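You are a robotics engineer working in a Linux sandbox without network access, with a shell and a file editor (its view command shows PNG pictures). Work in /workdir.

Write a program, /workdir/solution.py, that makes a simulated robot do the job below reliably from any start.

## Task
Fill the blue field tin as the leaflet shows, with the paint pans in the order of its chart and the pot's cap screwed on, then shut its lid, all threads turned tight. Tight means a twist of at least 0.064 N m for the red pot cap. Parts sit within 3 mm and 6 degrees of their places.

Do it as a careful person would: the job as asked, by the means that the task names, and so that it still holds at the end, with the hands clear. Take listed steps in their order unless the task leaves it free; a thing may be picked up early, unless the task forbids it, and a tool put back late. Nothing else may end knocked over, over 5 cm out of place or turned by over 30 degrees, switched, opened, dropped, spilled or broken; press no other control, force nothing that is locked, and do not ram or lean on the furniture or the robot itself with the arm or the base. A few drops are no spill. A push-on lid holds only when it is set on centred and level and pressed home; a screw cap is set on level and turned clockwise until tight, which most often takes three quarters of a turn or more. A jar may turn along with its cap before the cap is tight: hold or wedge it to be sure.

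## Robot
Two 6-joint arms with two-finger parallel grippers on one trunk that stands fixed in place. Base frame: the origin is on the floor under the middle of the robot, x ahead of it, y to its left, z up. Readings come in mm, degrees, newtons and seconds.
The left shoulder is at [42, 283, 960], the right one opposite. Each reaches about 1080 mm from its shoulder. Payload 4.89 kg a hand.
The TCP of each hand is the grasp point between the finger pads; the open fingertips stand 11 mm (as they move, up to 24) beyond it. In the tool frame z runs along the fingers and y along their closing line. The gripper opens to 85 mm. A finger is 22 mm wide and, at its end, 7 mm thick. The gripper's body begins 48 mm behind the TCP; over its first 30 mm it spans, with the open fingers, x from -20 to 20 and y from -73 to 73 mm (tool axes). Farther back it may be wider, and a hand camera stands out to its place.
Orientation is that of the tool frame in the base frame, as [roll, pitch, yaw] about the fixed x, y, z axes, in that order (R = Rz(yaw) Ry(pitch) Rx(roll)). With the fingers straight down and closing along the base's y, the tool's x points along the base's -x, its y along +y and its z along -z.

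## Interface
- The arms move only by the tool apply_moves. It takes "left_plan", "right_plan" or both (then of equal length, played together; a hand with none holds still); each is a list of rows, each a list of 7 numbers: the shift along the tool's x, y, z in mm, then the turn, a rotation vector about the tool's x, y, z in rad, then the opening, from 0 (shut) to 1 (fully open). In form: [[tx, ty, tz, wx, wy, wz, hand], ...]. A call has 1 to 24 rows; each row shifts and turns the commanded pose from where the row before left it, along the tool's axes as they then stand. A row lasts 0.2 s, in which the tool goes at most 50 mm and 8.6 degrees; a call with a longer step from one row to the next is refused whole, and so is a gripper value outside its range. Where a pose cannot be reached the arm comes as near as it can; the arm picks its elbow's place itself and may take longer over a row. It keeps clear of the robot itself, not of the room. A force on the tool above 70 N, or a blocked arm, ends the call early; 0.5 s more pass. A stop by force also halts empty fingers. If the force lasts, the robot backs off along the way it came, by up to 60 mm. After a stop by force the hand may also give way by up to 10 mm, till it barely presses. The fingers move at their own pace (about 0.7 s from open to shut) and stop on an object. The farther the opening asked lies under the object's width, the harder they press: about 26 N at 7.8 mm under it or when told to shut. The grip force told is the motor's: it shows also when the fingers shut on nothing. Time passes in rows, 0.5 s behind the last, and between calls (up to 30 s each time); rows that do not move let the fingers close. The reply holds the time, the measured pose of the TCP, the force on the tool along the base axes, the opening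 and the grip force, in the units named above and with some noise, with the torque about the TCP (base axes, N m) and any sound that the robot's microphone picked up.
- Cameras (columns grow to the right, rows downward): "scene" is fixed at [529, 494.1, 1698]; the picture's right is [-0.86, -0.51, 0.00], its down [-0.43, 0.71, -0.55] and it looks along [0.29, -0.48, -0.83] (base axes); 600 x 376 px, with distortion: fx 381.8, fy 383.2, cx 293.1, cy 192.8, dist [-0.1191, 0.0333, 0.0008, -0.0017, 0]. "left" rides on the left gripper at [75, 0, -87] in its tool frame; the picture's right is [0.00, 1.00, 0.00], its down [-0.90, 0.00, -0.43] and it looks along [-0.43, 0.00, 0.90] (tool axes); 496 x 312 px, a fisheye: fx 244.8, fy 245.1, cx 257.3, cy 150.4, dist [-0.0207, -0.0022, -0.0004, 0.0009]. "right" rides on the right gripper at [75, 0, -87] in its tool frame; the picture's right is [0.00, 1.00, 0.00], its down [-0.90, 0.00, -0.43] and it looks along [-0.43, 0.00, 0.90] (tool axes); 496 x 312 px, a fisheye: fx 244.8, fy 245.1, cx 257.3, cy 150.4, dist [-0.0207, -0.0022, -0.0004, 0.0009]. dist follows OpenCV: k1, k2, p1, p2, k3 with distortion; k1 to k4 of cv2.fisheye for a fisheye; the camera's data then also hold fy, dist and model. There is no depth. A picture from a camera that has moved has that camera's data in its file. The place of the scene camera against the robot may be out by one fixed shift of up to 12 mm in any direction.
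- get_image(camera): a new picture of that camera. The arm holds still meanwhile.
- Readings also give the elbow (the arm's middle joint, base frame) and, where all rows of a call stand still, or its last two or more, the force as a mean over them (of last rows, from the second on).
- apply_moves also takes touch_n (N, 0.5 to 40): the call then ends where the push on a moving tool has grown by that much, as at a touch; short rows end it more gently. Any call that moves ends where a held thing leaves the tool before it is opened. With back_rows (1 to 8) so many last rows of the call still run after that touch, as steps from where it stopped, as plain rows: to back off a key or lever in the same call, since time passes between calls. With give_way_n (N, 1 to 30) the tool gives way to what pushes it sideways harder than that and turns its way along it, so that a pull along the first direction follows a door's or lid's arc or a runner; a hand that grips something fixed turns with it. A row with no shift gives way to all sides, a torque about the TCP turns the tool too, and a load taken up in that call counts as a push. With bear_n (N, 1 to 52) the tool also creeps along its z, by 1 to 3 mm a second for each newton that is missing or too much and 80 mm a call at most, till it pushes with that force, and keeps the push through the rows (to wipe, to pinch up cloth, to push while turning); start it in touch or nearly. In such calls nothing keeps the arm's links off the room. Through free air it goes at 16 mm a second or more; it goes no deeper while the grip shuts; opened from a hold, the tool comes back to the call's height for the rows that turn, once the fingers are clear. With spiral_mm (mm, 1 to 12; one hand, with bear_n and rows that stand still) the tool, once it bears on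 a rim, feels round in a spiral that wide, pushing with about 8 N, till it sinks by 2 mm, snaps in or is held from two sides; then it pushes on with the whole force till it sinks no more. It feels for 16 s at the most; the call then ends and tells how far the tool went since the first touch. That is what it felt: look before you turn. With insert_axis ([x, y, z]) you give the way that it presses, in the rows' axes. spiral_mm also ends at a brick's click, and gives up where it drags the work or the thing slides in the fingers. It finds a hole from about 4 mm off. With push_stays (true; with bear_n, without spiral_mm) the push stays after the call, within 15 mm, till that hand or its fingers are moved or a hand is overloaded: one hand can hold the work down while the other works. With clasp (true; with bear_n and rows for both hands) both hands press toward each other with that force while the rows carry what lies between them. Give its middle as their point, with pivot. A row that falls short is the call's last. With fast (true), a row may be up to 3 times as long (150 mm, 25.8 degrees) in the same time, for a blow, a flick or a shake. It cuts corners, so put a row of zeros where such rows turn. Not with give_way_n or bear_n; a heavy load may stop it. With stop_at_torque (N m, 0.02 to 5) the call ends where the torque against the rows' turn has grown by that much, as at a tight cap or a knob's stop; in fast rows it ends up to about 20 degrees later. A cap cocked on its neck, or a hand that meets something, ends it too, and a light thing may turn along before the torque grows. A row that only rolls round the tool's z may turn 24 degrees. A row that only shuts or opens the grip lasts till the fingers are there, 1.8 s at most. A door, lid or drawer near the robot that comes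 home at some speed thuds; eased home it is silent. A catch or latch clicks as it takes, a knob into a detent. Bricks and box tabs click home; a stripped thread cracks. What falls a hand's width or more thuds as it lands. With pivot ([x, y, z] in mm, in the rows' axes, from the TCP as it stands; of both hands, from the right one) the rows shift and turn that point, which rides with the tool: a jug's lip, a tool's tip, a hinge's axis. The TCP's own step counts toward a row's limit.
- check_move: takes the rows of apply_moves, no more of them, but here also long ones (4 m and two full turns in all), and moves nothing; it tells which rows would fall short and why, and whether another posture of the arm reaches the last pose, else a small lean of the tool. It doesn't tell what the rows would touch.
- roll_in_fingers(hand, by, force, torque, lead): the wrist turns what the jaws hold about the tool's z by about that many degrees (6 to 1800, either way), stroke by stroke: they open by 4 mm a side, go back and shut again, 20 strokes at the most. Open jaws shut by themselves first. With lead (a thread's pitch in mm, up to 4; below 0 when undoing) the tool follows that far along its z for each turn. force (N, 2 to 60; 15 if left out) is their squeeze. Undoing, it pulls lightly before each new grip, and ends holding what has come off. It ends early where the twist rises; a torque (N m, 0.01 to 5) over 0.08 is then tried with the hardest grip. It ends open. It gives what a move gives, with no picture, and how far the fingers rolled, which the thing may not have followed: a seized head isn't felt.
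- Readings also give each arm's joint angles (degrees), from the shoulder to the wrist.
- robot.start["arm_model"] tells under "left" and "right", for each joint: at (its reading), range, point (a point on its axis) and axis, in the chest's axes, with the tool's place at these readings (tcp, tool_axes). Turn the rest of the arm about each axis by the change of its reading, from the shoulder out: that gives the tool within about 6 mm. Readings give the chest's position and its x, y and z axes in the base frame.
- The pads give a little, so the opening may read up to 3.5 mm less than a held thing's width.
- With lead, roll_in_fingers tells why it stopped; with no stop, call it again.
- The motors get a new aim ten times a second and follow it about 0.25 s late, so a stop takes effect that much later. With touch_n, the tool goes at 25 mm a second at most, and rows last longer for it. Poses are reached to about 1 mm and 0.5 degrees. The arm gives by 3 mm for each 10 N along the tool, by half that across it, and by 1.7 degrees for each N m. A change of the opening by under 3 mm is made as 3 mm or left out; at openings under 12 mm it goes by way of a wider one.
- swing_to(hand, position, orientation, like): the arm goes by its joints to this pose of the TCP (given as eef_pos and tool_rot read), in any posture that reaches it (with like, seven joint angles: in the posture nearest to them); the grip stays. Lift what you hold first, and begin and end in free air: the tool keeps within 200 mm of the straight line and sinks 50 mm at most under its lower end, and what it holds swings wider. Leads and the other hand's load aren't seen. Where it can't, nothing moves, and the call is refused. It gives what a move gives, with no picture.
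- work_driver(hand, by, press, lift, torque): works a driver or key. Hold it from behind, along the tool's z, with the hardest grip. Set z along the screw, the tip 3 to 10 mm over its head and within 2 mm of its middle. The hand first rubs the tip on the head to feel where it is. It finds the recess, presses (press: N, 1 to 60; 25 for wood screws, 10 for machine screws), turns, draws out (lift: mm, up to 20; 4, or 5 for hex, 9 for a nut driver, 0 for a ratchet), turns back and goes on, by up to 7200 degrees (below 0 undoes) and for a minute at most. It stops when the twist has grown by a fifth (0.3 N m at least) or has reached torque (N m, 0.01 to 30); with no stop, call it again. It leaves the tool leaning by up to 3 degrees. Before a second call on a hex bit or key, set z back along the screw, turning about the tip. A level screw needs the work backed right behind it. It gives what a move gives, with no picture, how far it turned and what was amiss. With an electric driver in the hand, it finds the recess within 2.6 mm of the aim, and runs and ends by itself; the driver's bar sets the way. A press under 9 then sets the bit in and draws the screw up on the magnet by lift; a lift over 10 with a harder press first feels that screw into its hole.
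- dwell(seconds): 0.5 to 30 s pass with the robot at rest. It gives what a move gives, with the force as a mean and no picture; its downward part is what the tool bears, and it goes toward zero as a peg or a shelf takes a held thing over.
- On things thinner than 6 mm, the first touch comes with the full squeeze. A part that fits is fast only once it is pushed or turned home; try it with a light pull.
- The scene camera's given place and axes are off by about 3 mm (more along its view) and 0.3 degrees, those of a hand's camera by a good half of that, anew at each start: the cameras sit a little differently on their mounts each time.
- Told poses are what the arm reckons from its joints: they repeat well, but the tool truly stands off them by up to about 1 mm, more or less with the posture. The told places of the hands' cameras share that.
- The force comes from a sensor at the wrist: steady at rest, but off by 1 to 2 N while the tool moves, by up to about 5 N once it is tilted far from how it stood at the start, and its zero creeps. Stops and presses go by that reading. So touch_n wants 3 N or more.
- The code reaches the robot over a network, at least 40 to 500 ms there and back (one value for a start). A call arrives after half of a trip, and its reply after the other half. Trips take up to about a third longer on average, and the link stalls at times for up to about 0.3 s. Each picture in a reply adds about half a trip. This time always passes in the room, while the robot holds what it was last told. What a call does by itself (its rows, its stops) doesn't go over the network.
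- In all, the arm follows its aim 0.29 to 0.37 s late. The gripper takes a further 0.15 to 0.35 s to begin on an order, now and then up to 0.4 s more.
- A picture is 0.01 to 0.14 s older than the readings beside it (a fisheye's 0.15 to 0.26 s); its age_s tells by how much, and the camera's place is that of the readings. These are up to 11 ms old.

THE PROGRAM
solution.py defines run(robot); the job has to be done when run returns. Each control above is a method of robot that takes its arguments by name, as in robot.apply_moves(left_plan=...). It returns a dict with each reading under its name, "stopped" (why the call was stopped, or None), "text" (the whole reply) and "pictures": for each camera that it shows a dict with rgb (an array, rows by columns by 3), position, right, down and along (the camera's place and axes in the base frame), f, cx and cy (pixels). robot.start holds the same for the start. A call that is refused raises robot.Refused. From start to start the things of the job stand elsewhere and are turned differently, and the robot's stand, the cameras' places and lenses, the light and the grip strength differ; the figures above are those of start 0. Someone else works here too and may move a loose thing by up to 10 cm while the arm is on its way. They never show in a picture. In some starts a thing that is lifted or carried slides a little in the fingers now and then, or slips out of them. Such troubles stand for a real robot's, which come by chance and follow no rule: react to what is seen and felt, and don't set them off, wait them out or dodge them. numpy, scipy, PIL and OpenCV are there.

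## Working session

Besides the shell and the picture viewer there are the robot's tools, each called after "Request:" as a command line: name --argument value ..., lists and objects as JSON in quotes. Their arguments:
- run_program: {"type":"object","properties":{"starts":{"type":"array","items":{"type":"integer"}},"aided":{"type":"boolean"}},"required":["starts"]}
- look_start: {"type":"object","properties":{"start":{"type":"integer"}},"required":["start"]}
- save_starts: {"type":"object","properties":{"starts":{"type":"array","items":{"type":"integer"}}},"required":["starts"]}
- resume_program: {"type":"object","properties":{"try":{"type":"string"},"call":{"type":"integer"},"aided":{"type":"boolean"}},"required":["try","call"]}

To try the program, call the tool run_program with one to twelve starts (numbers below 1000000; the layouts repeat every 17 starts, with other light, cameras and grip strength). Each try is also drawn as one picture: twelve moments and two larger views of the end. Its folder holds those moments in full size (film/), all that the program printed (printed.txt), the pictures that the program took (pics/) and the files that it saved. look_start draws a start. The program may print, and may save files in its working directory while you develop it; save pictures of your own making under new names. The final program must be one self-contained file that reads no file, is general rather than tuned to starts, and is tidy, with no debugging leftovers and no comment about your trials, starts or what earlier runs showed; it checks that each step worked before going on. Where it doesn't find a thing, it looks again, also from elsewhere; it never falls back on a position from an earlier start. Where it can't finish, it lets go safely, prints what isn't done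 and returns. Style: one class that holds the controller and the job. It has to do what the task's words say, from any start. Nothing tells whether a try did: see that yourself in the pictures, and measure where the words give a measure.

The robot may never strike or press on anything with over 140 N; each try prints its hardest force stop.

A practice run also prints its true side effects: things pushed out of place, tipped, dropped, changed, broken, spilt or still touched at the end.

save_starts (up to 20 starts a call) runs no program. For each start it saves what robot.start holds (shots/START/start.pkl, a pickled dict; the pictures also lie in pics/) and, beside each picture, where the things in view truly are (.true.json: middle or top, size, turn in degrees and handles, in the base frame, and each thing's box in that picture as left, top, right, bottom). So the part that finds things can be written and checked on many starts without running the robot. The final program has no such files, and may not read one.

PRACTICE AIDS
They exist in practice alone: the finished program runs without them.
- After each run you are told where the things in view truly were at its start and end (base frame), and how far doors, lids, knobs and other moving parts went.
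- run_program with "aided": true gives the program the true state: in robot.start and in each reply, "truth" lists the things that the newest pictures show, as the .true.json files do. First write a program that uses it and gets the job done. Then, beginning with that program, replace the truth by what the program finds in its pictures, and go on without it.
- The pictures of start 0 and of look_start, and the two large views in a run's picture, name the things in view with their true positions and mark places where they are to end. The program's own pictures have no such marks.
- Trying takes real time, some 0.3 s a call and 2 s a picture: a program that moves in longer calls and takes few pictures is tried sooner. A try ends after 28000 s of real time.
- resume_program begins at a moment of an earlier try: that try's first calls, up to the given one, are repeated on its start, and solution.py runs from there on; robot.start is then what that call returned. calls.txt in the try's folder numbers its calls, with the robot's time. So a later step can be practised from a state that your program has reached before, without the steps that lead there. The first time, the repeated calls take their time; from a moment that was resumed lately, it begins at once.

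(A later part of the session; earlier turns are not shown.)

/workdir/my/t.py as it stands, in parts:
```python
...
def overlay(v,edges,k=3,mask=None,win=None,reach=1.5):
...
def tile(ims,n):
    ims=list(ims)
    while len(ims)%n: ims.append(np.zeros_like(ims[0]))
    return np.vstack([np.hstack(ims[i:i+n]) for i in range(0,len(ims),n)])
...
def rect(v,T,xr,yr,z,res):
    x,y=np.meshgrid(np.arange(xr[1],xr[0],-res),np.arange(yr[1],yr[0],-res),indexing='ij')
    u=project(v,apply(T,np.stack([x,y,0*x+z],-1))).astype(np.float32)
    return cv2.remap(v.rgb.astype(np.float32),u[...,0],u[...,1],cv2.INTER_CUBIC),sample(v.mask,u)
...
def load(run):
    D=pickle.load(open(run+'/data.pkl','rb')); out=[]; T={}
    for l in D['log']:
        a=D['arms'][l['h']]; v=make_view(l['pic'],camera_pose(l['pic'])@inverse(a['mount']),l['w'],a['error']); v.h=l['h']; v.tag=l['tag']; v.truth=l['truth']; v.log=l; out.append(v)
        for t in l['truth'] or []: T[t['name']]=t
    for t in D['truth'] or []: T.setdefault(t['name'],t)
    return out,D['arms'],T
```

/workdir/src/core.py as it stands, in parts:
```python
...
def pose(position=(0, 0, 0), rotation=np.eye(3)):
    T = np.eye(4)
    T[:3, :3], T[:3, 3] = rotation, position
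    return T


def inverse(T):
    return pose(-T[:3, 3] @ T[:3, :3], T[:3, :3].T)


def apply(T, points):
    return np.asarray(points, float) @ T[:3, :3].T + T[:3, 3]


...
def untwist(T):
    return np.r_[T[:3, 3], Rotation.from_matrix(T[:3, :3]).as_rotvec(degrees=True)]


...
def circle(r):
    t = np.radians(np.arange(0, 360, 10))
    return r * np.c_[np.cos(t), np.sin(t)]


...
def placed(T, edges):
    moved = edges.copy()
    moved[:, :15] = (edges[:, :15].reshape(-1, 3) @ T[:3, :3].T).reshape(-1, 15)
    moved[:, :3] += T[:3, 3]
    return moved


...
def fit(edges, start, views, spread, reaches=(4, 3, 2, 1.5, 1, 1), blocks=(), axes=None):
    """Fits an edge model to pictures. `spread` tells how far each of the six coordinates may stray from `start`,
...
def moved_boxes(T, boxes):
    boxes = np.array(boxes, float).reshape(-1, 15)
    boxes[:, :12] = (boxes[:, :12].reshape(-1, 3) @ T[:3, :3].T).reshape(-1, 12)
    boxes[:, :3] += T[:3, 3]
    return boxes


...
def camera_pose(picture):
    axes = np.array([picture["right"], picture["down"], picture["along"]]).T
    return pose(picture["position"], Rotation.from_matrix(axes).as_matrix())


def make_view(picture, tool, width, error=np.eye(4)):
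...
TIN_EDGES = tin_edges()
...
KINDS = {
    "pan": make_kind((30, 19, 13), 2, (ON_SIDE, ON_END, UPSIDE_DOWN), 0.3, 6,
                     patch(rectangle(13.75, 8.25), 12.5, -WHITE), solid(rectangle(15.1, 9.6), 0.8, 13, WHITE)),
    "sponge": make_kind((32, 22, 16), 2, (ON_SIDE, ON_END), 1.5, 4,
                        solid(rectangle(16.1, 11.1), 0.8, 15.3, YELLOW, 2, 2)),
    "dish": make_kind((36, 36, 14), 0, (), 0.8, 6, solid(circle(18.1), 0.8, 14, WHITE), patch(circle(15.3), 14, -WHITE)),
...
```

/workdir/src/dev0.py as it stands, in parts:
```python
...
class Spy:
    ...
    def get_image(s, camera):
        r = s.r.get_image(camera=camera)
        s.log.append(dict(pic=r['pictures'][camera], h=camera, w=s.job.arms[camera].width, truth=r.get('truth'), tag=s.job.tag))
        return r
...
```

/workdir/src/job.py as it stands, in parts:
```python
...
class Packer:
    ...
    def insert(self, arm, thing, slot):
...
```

```bash
cd /workdir; for r in runs/014_start31 runs/014_start17; do grep -v found $r/notes.txt | head -60 | cut -c1-200 | grep -v "^  File\|^    "; grep -c found $r/notes.txt; done
```

```text
   4     8 p0   search tin 0.88
   6    10 p1   tin 0.96 [ 1.1 -0.1  0.1]
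   8    13 p2   tin 0.87 [-0.8  2.7 -0.1]
  10    16 p3   tin 0.87 [ 1.  -1.9  0.1]
  12    20 p4   tin 0.86 [-1.8 -0.5 -0.1]
  15    28 p4   calibrated [637.3  -3.3 757.4  -0.    0.    0.1] [ 1.4  0.1  4.  -0.2 -0.1 -0. ] 0.85
  17    29 p5   tin 0.91 [ 0.2  0.1 -0. ]
  26    41 p9   tin 0.90 [-2.7 -1.9 -0. ]
  28    44 p10  tin 0.68 [ 2.6 -0.9  0.1]
  30    48 p11  tin 0.82 [-2.6  1.1 -0. ]
  32    51 p12  tin 0.87 [ 0.9  2.8 -0. ]
  35    59 p12  calibrated [636.8  -3.9 758.1  -0.    0.   -0. ] [-1.9  0.8  4.1 -0.1 -0.1 -0. ] 0.80
  37    60 p13  tin 0.91 [-0.2 -0.4 -0. ]
  43    67 p16  colour gap 0.64 [0.6 3. ]
  43    67 p16  PLAN paint pan 1 right True 4.01 (([ 0.,  0., -0.]), (-82.3152466355403)) (([-0., -0.,  0.]), (89.96083091294774))
  45    88 p17  close look 0.87 [-0.4  0.4 -0.   0.  -0.   0.1]
  45    88 p17  colour gap 0.27 [0.3 3. ]
  50    95 p17  gripped 30.00 28.40 [ 0.5 -0.4  0.2  0.  -0.2  0.2]
  52    96 p18  held 0.74 [-0.1  0.3 -0.1  0.   0.9  0.1]
  55   104 p19  held 0.55 [-0.   0.2 -0.  -0.  -1.   0.1]
  55   104 p19  tin 0.76 [-0.3  0.5 -0. ]
  58   108 p19  over [-0.   0.  -7.8  0.1  0.2 -0.3]
  59   110 p19  lowered [-0.  -0.2  2.6] [0.2, -1.1, 1.3]
  62   112 p20  held 0.56 [-0.1  0.  -0.   0.  -0.7  0. ]
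  62   112 p20  tin 0.74 [ 0.1 -0.4  0. ]
  66   118 p20  over [ 1.  -0.5 -7.6 -0.2 -0.1  0.3]
  67   120 p20  lowered [ 0.4 -0.7  0.2] [-0.1, -0.1, 0.9]
  70   123 p21  check 0.62 [ 0.4 -0.6 -0.  -1.2  0.1 -0.2]
  70   123 p21  SAVED paint pan 1
  70   123 p21  colour gap 0.65 [0.7 3.3]
  71   126 p21  PLAN paint pan 2 left True 0.66 (([-0.,  0.,  0.]), (42.80364362058589)) (([-0., -0.,  0.]), (89.98614466739055))
  73   128 p22  close look 0.91 [-0.4 -0.7 -0.  -0.   0.   1. ]
  73   128 p22  colour gap 0.30 [0.3 3.3]
  79   136 p22  gripped 30.00 28.40 [-0.2 -0.1  0.4  0.3  0.1  0.3]
  81   138 p23  held 0.90 [ 0.8 -0.  -0.3 -0.  -1.1  0. ]
  83   143 p24  held 0.58 [ 0.2 -0.  -0.1 -0.   0.2  0.1]
  83   143 p24  tin 0.76 [1.  0.2 0.3]
  85   146 p24  over [ 0.5 -0.2 -7.7 -0.2 -0.2  0. ]
  86   148 p24  lowered [-0.2 -0.1  2.6] [-0.5, -1.2, -0.2]
  89   150 p25  held 0.61 [ 0.1 -0.  -0.2 -0.  -0.2  0. ]
  89   150 p25  tin 0.75 [ 0.  0. -0.]
  93   155 p25  over [-0.7  0.6 -8.5 -0.1  0.2  0. ]
  94   157 p25  lowered [-0.1 -0.5  0.7] [-0.3, -0.9, 0.7]
  97   160 p26  check 0.71 [-0.1 -0.5  0.   0.  -0.2 -0.1]
  97   160 p26  SAVED paint pan 2
  97   160 p26  colour gap 0.45 [0.5 4.4]
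  98   164 p26  PLAN paint pan 3 right True 2.03 (([  3.3, -13.5,   0. ]), (-39.239128352379154)) (([-0., -0.,  0.]), (-89.76338079034484))
 100   167 p27  close look 0.47 [ 1.8 -2.3 -0.8  1.2  0.4  1.7]
 100   167 p27  colour gap 0.78 [0.8 4.4]
 104   172 p27  gripped 31.70 35.80 [-0.1  0.3 -0.5  0.   0.2  0. ]
 106   174 p28  held 0.33 [-1.3  0.  -0.1  0.   1.  -0.2]
Traceback (most recent call last):
16
   4     7 p0   search tin 0.85
   6    10 p1   tin 0.96 [0.4 1.2 0.1]
   8    14 p2   tin 0.87 [-2.6  1.5 -0.1]
  10    18 p3   tin 0.85 [ 3.  -1.3  0.2]
  12    21 p4   tin 0.83 [-0.9 -3.1 -0. ]
  15    29 p4   calibrated [787.3 -55.6 758.    0.   -0.   -0.1] [ 2.2 -1.1 -2.8 -0.1 -0.1 -0. ] 0.86
  17    31 p5   tin 0.87 [0.1 0.  0. ]
  26    44 p9   tin 0.91 [ 0.7  2.8 -0.1]
  28    48 p10  tin 0.82 [-2.5  0.3  0.1]
  30    52 p11  tin 0.80 [ 3.6 -0.9 -0.1]
  32    56 p12  tin 0.90 [-1.1 -2.1 -0.2]
  35    64 p12  calibrated [787.  -54.1 758.2   0.   -0.   -0.2] [ 2.1 -1.2 -0.9  0.  -0.2  0.1] 0.82
  37    65 p13  tin 0.90 [ 0.2 -0.2  0. ]
  43    73 p16  colour gap 0.18 [0.2 2.5]
  43    73 p16  PLAN paint pan 1 right True 3.65 (([ 0.,  0., -0.]), (9.670802614941367)) (([ 0.,  0., -0.]), (89.81259975213187))
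  45    93 p17  close look 0.94 [ 0.7  0.1 -0.  -0.   0.   1.1]
  45    93 p17  colour gap 0.27 [0.3 2.5]
  52   103 p17  gripped 30.00 23.20 [ 0.1  0.   0.6 -0.   0.   0.3]
  54   105 p18  held 0.97 [-0.1  0.3 -0.1 -0.  -0.2  0.5]
  56   111 p19  held 0.63 [-0.1  0.  -0.1 -0.  -0.8  0. ]
  56   111 p19  tin 0.84 [-1.1 -0.  -0.1]
  60   117 p19  over [-0.2 -0.2 -8.4 -0.2  0.4  0.1]
  61   119 p19  lowered [ 0.8 -0.2  3.3] [-0.8, 0.9, 1.1]
  64   122 p20  held 0.64 [ 0.1  0.1 -0.1  0.   0.  -0. ]
  64   122 p20  tin 0.88 [ 0.1  0.  -0. ]
  68   128 p20  over [-0.4 -0.1 -8.3  0.2 -0.   0.1]
  69   130 p20  lowered [-0.   0.2  3.1] [-0.7, 0.4, 0.7]
  72   132 p21  held 0.60 [ 0.1  0.  -0.1  0.   0.1 -0.1]
  72   132 p21  tin 0.89 [0.1 0.  0.1]
  74   136 p21  over [-0.2 -0.2 -8.1 -0.4  0.1  0.1]
  75   138 p21  lowered [0.4 0.4 3. ] [0.0, -0.2, 1.0]
Traceback (most recent call last):
<run_path>.Setback: the paint pan 1 does not go down into its place

18
```

```bash
cd /workdir; cat >> my/t.py <<'E'

def LOG(run):
    import glob
    run=glob.glob(f'runs/{run}*')[0] if not run.startswith('runs') else run
    out=[]
    for l in pickle.load(open(run+'/log.pkl','rb')):
        v=make_view(l['pic'],camera_pose(l['pic'])@inverse(l['mount']),l['w'],l['error']); v.l=l; out.append(v)
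    return out
def show(v,k=2,tin=False,win=None,things=True):
    l=v.l; E=[placed(v.tool@l['held'] if held else T,KINDS[kind].edges) for kind,T,held in l['things']] if things else []
    if tin: E.append(placed(l['tin'],TIN_EDGES))
    if not E: E=[placed(pose([0,0,9000]),TIN_EDGES)]
    return overlay(v,np.vstack(E),k,win=win)
E
python - <<'E'
import sys; sys.path.insert(0,'my')
from t import *
L=LOG('014_start31')
P=np.array([568,-367,764.])
a=[show(L[i],5,win=(P,40)) for i in (14,15,16,27)]
b=[show(L[i],2,things=False)[:,96:896] for i in (19,21)]
cv2.imwrite('my/a.png',np.vstack([np.hstack(a),np.hstack(b)]))
E
grep found runs/014_start31/notes.txt | cut -c17-
```

```text
found brush [115.2 241.1  10.7] 1.03 0.92
found dish [ 37.6 330.8   6.3] 0.00 0.83
found pan [ 17.1 205.3   5.8] 0.00 0.77
found pan [ 46.  267.5   5.8] 0.01 0.73
found pan [  3.2 390.4  -2.2] 0.01 0.75
found pan [-58.2 187.1   5.8] 0.01 0.79
found pan [ 73.2 217.7   5.8] 0.00 0.72
found pan [102.7 367.5   5.8] 0.00 0.69
found sponge [-38.4 291.4   7.3] 0.00 0.85
found pot [ -16.7 -368.5   12. ] 0.00 0.79
found pan [  91.6 -157.4    6.5] 0.00 0.67
found pan [  55.5 -385.1    3.6] 17.03 0.68
found pan [ 132.  -281.9    6.5] 0.00 0.65
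found pan [   4.4 -188.4    6.5] 0.00 0.63
found cap [ 150.1 -187.7    6. ] 0.00 0.89
found pan [ -68.2 -362.5    2.7] 13.90 0.59
```

View /workdir/my/a.png

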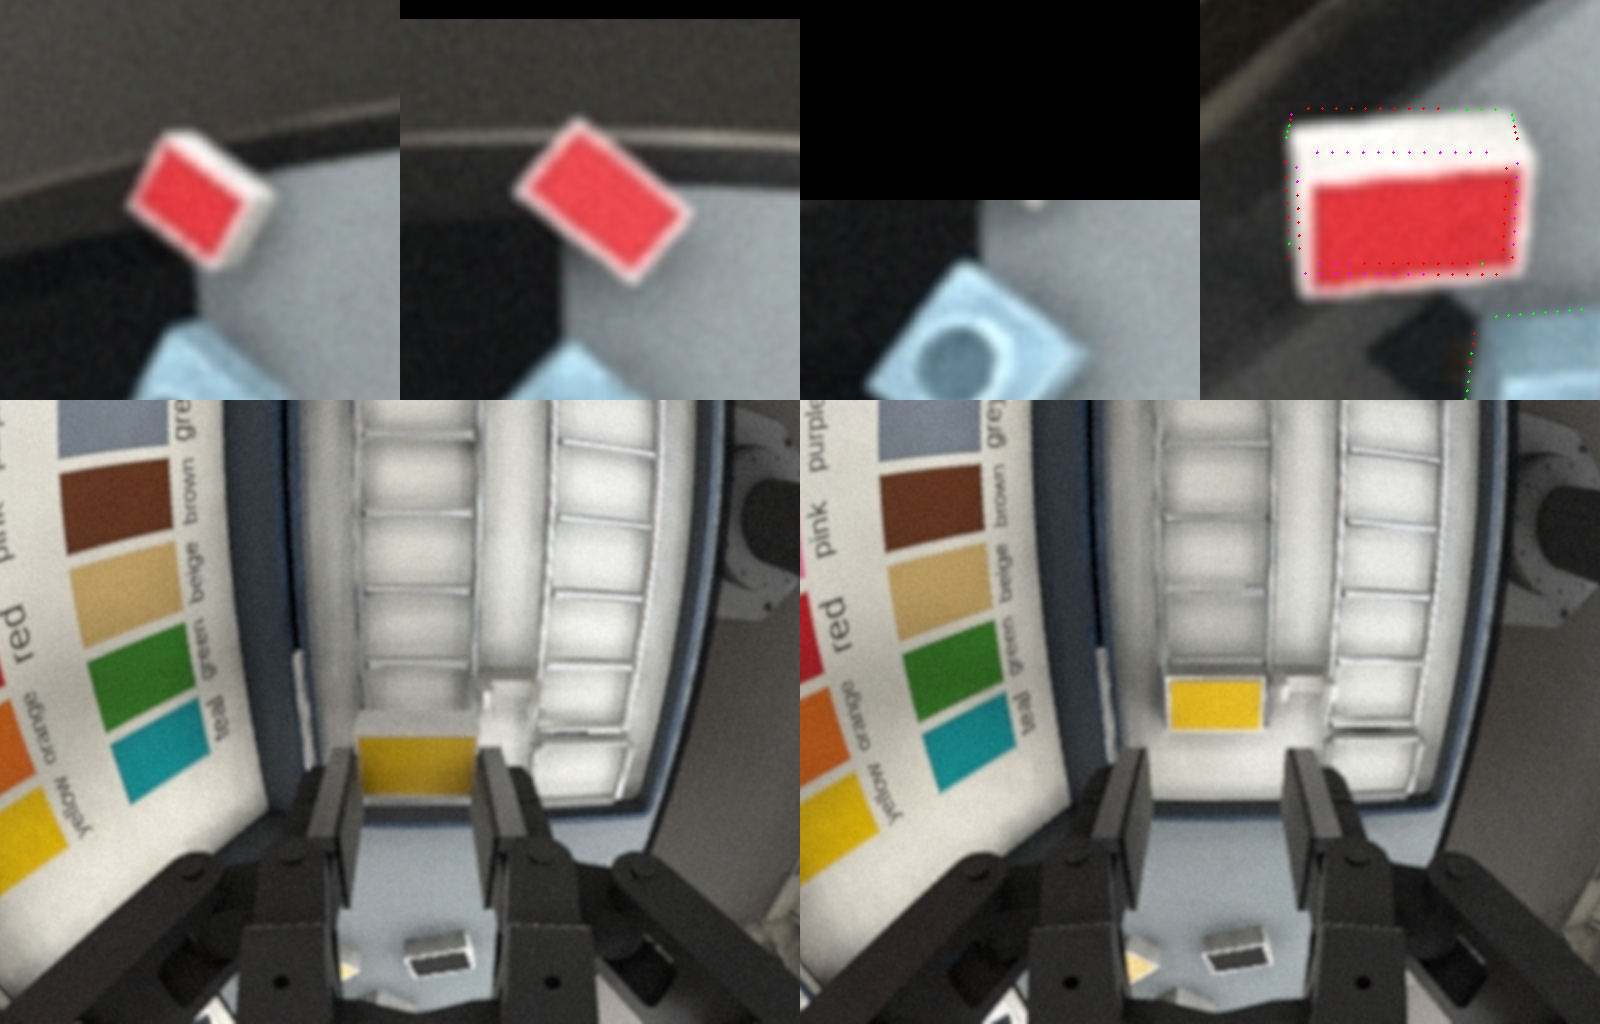

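```bash
cd /workdir; cat > solution.py <<'E'
def run(robot):
    def show(tag,r): print(tag,round(r['clock'],1),r['right_eef_pos'],r['right_contact_force'],r['right_ft_torque'],[l for l in r['text'].split('\n') if not l.startswith(('left_','right_','chest','clock'))])
    g=24/85
    show('start',robot.dwell(seconds=0.5))
    show('spiral',robot.apply_moves(right_plan=[[0,0,0,0,0,0,g]]*2,bear_n=5,spiral_mm=2.5))
    show('after',robot.dwell(seconds=0.5))
    r=robot.get_image(camera='right'); print([(t['name'],t['centre'],t['yaw'],t['tilt']) for t in r['truth'][:2]])
    show('up',robot.apply_moves(right_plan=[[0,0,-8,0,0,0,g],[2,1,0,0,0,0,g],[0,0,0,0,0,0,g]]))
    show('down',robot.apply_moves(right_plan=[[0,0,1.5,0,0,0,g]]*8,touch_n=4))
    show('spiral',robot.apply_moves(right_plan=[[0,0,0,0,0,0,g]]*2,bear_n=5,spiral_mm=3.5))
    r=robot.get_image(camera='right'); print([(t['name'],t['centre'],t['yaw'],t['tilt']) for t in r['truth'][:2]])
    show('up',robot.apply_moves(right_plan=[[0,0,-8,0,0,0,g],[-1,-1,0,0,0,0,g],[0,0,0,0,0,0,g]]))
    show('down',robot.apply_moves(right_plan=[[0,0,1.5,0,0,0,g]]*8,touch_n=4))
    show('spiral',robot.apply_moves(right_plan=[[0,0,0,0,0,0,g]]*2,bear_n=3,spiral_mm=3.5))
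    r=robot.get_image(camera='right'); print([(t['name'],t['centre'],t['yaw'],t['tilt']) for t in r['truth'][:2]])
E
sed -n 58,64p runs/014_start17/calls.txt | cut -c1-150
```

```text
58 114.3 s apply_moves
59 115.6 s apply_moves
60 116.8 s apply_moves
61 118.8 s apply_moves
62 120.1 s apply_moves
63 121.5 s apply_moves
64 121.7 s get_image
```

Request:
resume_program --try "014_start17" --call 61 --aided true

```text
start 17: the program ran to its end; ended at 160 s after 12 calls; force stops 0; side effects: field yellow is still touched; picture: runs/015_start17/film.png
truly, at the start (base frame, mm): blue field tin middle [788.0, -55.0, 769.0], turned -90.0 degrees; yellow paint pan middle [912.0, -415.0, 764.0], turned 11.0 degrees; orange paint pan middle [821.0, 325.0, 760.0], turned -84.0 degrees; red paint pan middle [800.0, -326.0, 764.0], turned -73.0 degrees; pink paint pan middle [795.0, 171.0, 764.0], turned 178.0 degrees; purple paint pan middle [735.0, 148.0, 764.0], turned 93.0 degrees; blue paint pan middle [719.0, -343.0, 764.0], turned -8.0 degrees; teal paint pan middle [810.0, 114.0, 764.0], turned -93.0 degrees; green paint pan middle [897.0, -325.0, 764.0], turned 116.0 degrees; beige paint pan middle [863.0, 151.0, 764.0], turned 159.0 degrees; brown paint pan middle [771.0, -439.0, 759.0], turned -98.0 degrees; grey paint pan middle [801.0, -382.0, 764.0], turned 113.0 degrees; black paint pan middle [775.0, 242.0, 764.0], turned -173.0 degrees; small wiping sponge middle [732.0, 328.0, 763.0], turned 30.0 degrees; little mixing dish middle [905.0, 334.0, 757.0], turned 95.0 degrees; square water pot middle [907.0, -246.0, 770.0], turned -78.0 degrees
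truly, at the end (base frame, mm): blue field tin middle [783.0, -58.0, 769.0], turned -88.0 degrees; yellow paint pan middle [807.0, 11.0, 769.0], turned 92.0 degrees; orange paint pan middle [821.0, 325.0, 760.0], turned -85.0 degrees; red paint pan middle [800.0, -326.0, 764.0], turned -73.0 degrees; pink paint pan middle [795.0, 171.0, 764.0], turned 178.0 degrees; purple paint pan middle [735.0, 148.0, 764.0], turned 93.0 degrees; blue paint pan middle [719.0, -343.0, 764.0], turned -8.0 degrees; teal paint pan middle [810.0, 114.0, 764.0], turned -93.0 degrees; green paint pan middle [897.0, -325.0, 764.0], turned 116.0 degrees; beige paint pan middle [863.0, 151.0, 764.0], turned 159.0 degrees; brown paint pan middle [771.0, -439.0, 759.0], turned -98.0 degrees; grey paint pan middle [801.0, -382.0, 764.0], turned 113.0 degrees; black paint pan middle [775.0, 242.0, 764.0], turned -173.0 degrees; small wiping sponge middle [732.0, 328.0, 763.0], turned 31.0 degrees; little mixing dish middle [905.0, 334.0, 757.0], turned 95.0 degrees; square water pot middle [907.0, -246.0, 770.0], turned -78.0 degrees
start 120.0 [814.7, 22.5, 794.6] [-0.5, 0.8, 0.7] [-0.11, -0.03, 0.0] []
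spiral 137.4 [809.2, 22.9, 791.4] [3.4, -2.8, 5.7] [-0.22, -0.13, 0.0] ["right joints allow a turn about the tool's z of: [240.0, -100.0]", 'the right tool went since the first touch: [-5.5, 0.3, -3.0]']
after 138.6 [809.1, 23.3, 791.4] [3.5, -2.2, 5.5] [-0.16, -0.1, -0.01] []
[('blue field tin', [785.0, -56.0, 769.0], -89.0, 0), ('yellow paint pan', [809.0, 13.0, 768.0], 91.0, 1)]
up 140.3 [805.8, 22.2, 797.0] [0.3, 0.6, 0.1] [-0.1, 0.04, -0.02] ["right joints allow a turn about the tool's z of: [240.0, -100.0]"]
down 141.9 [806.9, 22.4, 794.7] [1.4, 0.4, 0.9] [-0.04, -0.02, -0.02] ["right joints allow a turn about the tool's z of: [240.0, -100.0]", "stopped in row 5 (right hand): the force on the tool changed by as much as was asked; the commanded pose now lies on the row's line, as far along as the tool got"]
spiral 148.1 [805.6, 22.8, 791.6] [0.7, 0.6, 1.6] [-0.11, 0.02, 0.0] ["right joints allow a turn about the tool's z of: [240.0, -100.0]", 'the right tool went since the first touch: [-1.0, 0.0, -3.1]', 'stopped in row 2 (right hand): it sank and bears again, or is held from two sides; the commanded pose is now the measured one']
[('blue field tin', [782.0, -57.0, 769.0], -88.0, 0), ('yellow paint pan', [806.0, 13.0, 769.0], 91.0, 1)]
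up 149.8 [806.4, 23.6, 799.0] [-0.3, 0.8, -0.1] [-0.12, -0.04, -0.01] ["right joints allow a turn about the tool's z of: [240.0, -100.0]"]
down 151.8 [806.5, 23.3, 794.5] [0.2, 0.2, 1.0] [-0.08, 0.05, -0.01] ["right joints allow a turn about the tool's z of: [240.0, -100.0]", "stopped in row 6 (right hand): the force on the tool changed by as much as was asked; the commanded pose now lies on the row's line, as far along as the tool got"]
spiral 159.4 [806.3, 21.1, 791.5] [-0.1, -2.2, 2.4] [-0.21, 0.03, -0.07] ["right joints allow a turn about the tool's z of: [240.0, -100.0]", 'the right tool went since the first touch: [-0.2, -2.3, -3.0]', 'stopped in row 2 (right hand): it sank and bears again, or is held from two sides; the commanded pose is now the measured one']
[('blue field tin', [783.0, -58.0, 769.0], -88.0, 0), ('yellow paint pan', [807.0, 11.0, 769.0], 92.0, 1)]
```

```bash
cd /workdir; python - <<'E'
import sys; sys.path.insert(0,'my')
from t import *
ims=[]
for run,idx in (('014_start31',(19,21,24,26)),('014_start17',(19,20))):
  L=LOG(run)
  for i in idx:
    v=L[i]; l=v.l
    blocks=[moved_boxes(v.tool@l['held'] if h else T,KINDS[k].box)[0] for k,T,h in l['things']]
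    f=fit(TIN_EDGES,l['tin'],[v],[3,3,.01,.01,.01,1.5],(5,3,2,1.5,1,1),blocks)
    fw=fit(TIN_EDGES[TIN_EDGES[:,2]<14],l['tin'],[v],[3,3,.01,.01,.01,1.5],(5,3,2,1.5,1,1),blocks)
    fc=fit(TIN_EDGES[TIN_EDGES[:,2]>14],l['tin'],[v],[3,3,.01,.01,.01,1.5],(5,3,2,1.5,1,1),blocks)
    print(run,i,untwist(inverse(f.pose)@fw.pose)[[0,1,5]],untwist(inverse(f.pose)@fc.pose)[[0,1,5]],apply(inverse(f.pose),v.camera[:3,3]))
    xr,yr,res=(-62,62),(-20,120),0.25
    im,m=rect(v,f.pose,xr,yr,8,res); im=np.ascontiguousarray(np.clip((im-80)*1.5,0,255).astype(np.uint8)[:,:,::-1])
    for x in (27.05,-27.05):
      for k in range(6):
        y=12.15+22.62*(2.5-k)
        for a in (-15,15):
          for b in (-9.5,9.5):
            cv2.circle(im,(int((yr[1]-y-b)/res),int((xr[1]-x-a)/res)),2,(0,0,255),-1)
    ims.append(im)
cv2.imwrite('my/a.png',tile(ims,3))
E
```

```text
014_start31 19 [-0.02  0.1   0.  ] [ 0.07 -0.3   0.15] [ 27.15   2.49 144.5 ]
014_start31 21 [-0.02  0.1   0.16] [ 0.46 -0.84  0.43] [ 26.96   3.59 153.56]
014_start31 24 [-0.04  0.01  0.01] [-0.05  0.42 -0.25] [ 26.74 120.49 147.94]
014_start31 26 [ 0.06  0.01 -0.16] [-0.48  0.13  0.08] [ 26.81 118.92 152.95]
014_start17 19 [ 2.02 -0.35  1.43] [ 0.23 -0.07  0.03] [ 31.11   1.13 151.  ]
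014_start17 20 [0.04 0.21 0.15] [ 0.1  -0.01 -0.01] [ 29.95   1.01 152.61]
```

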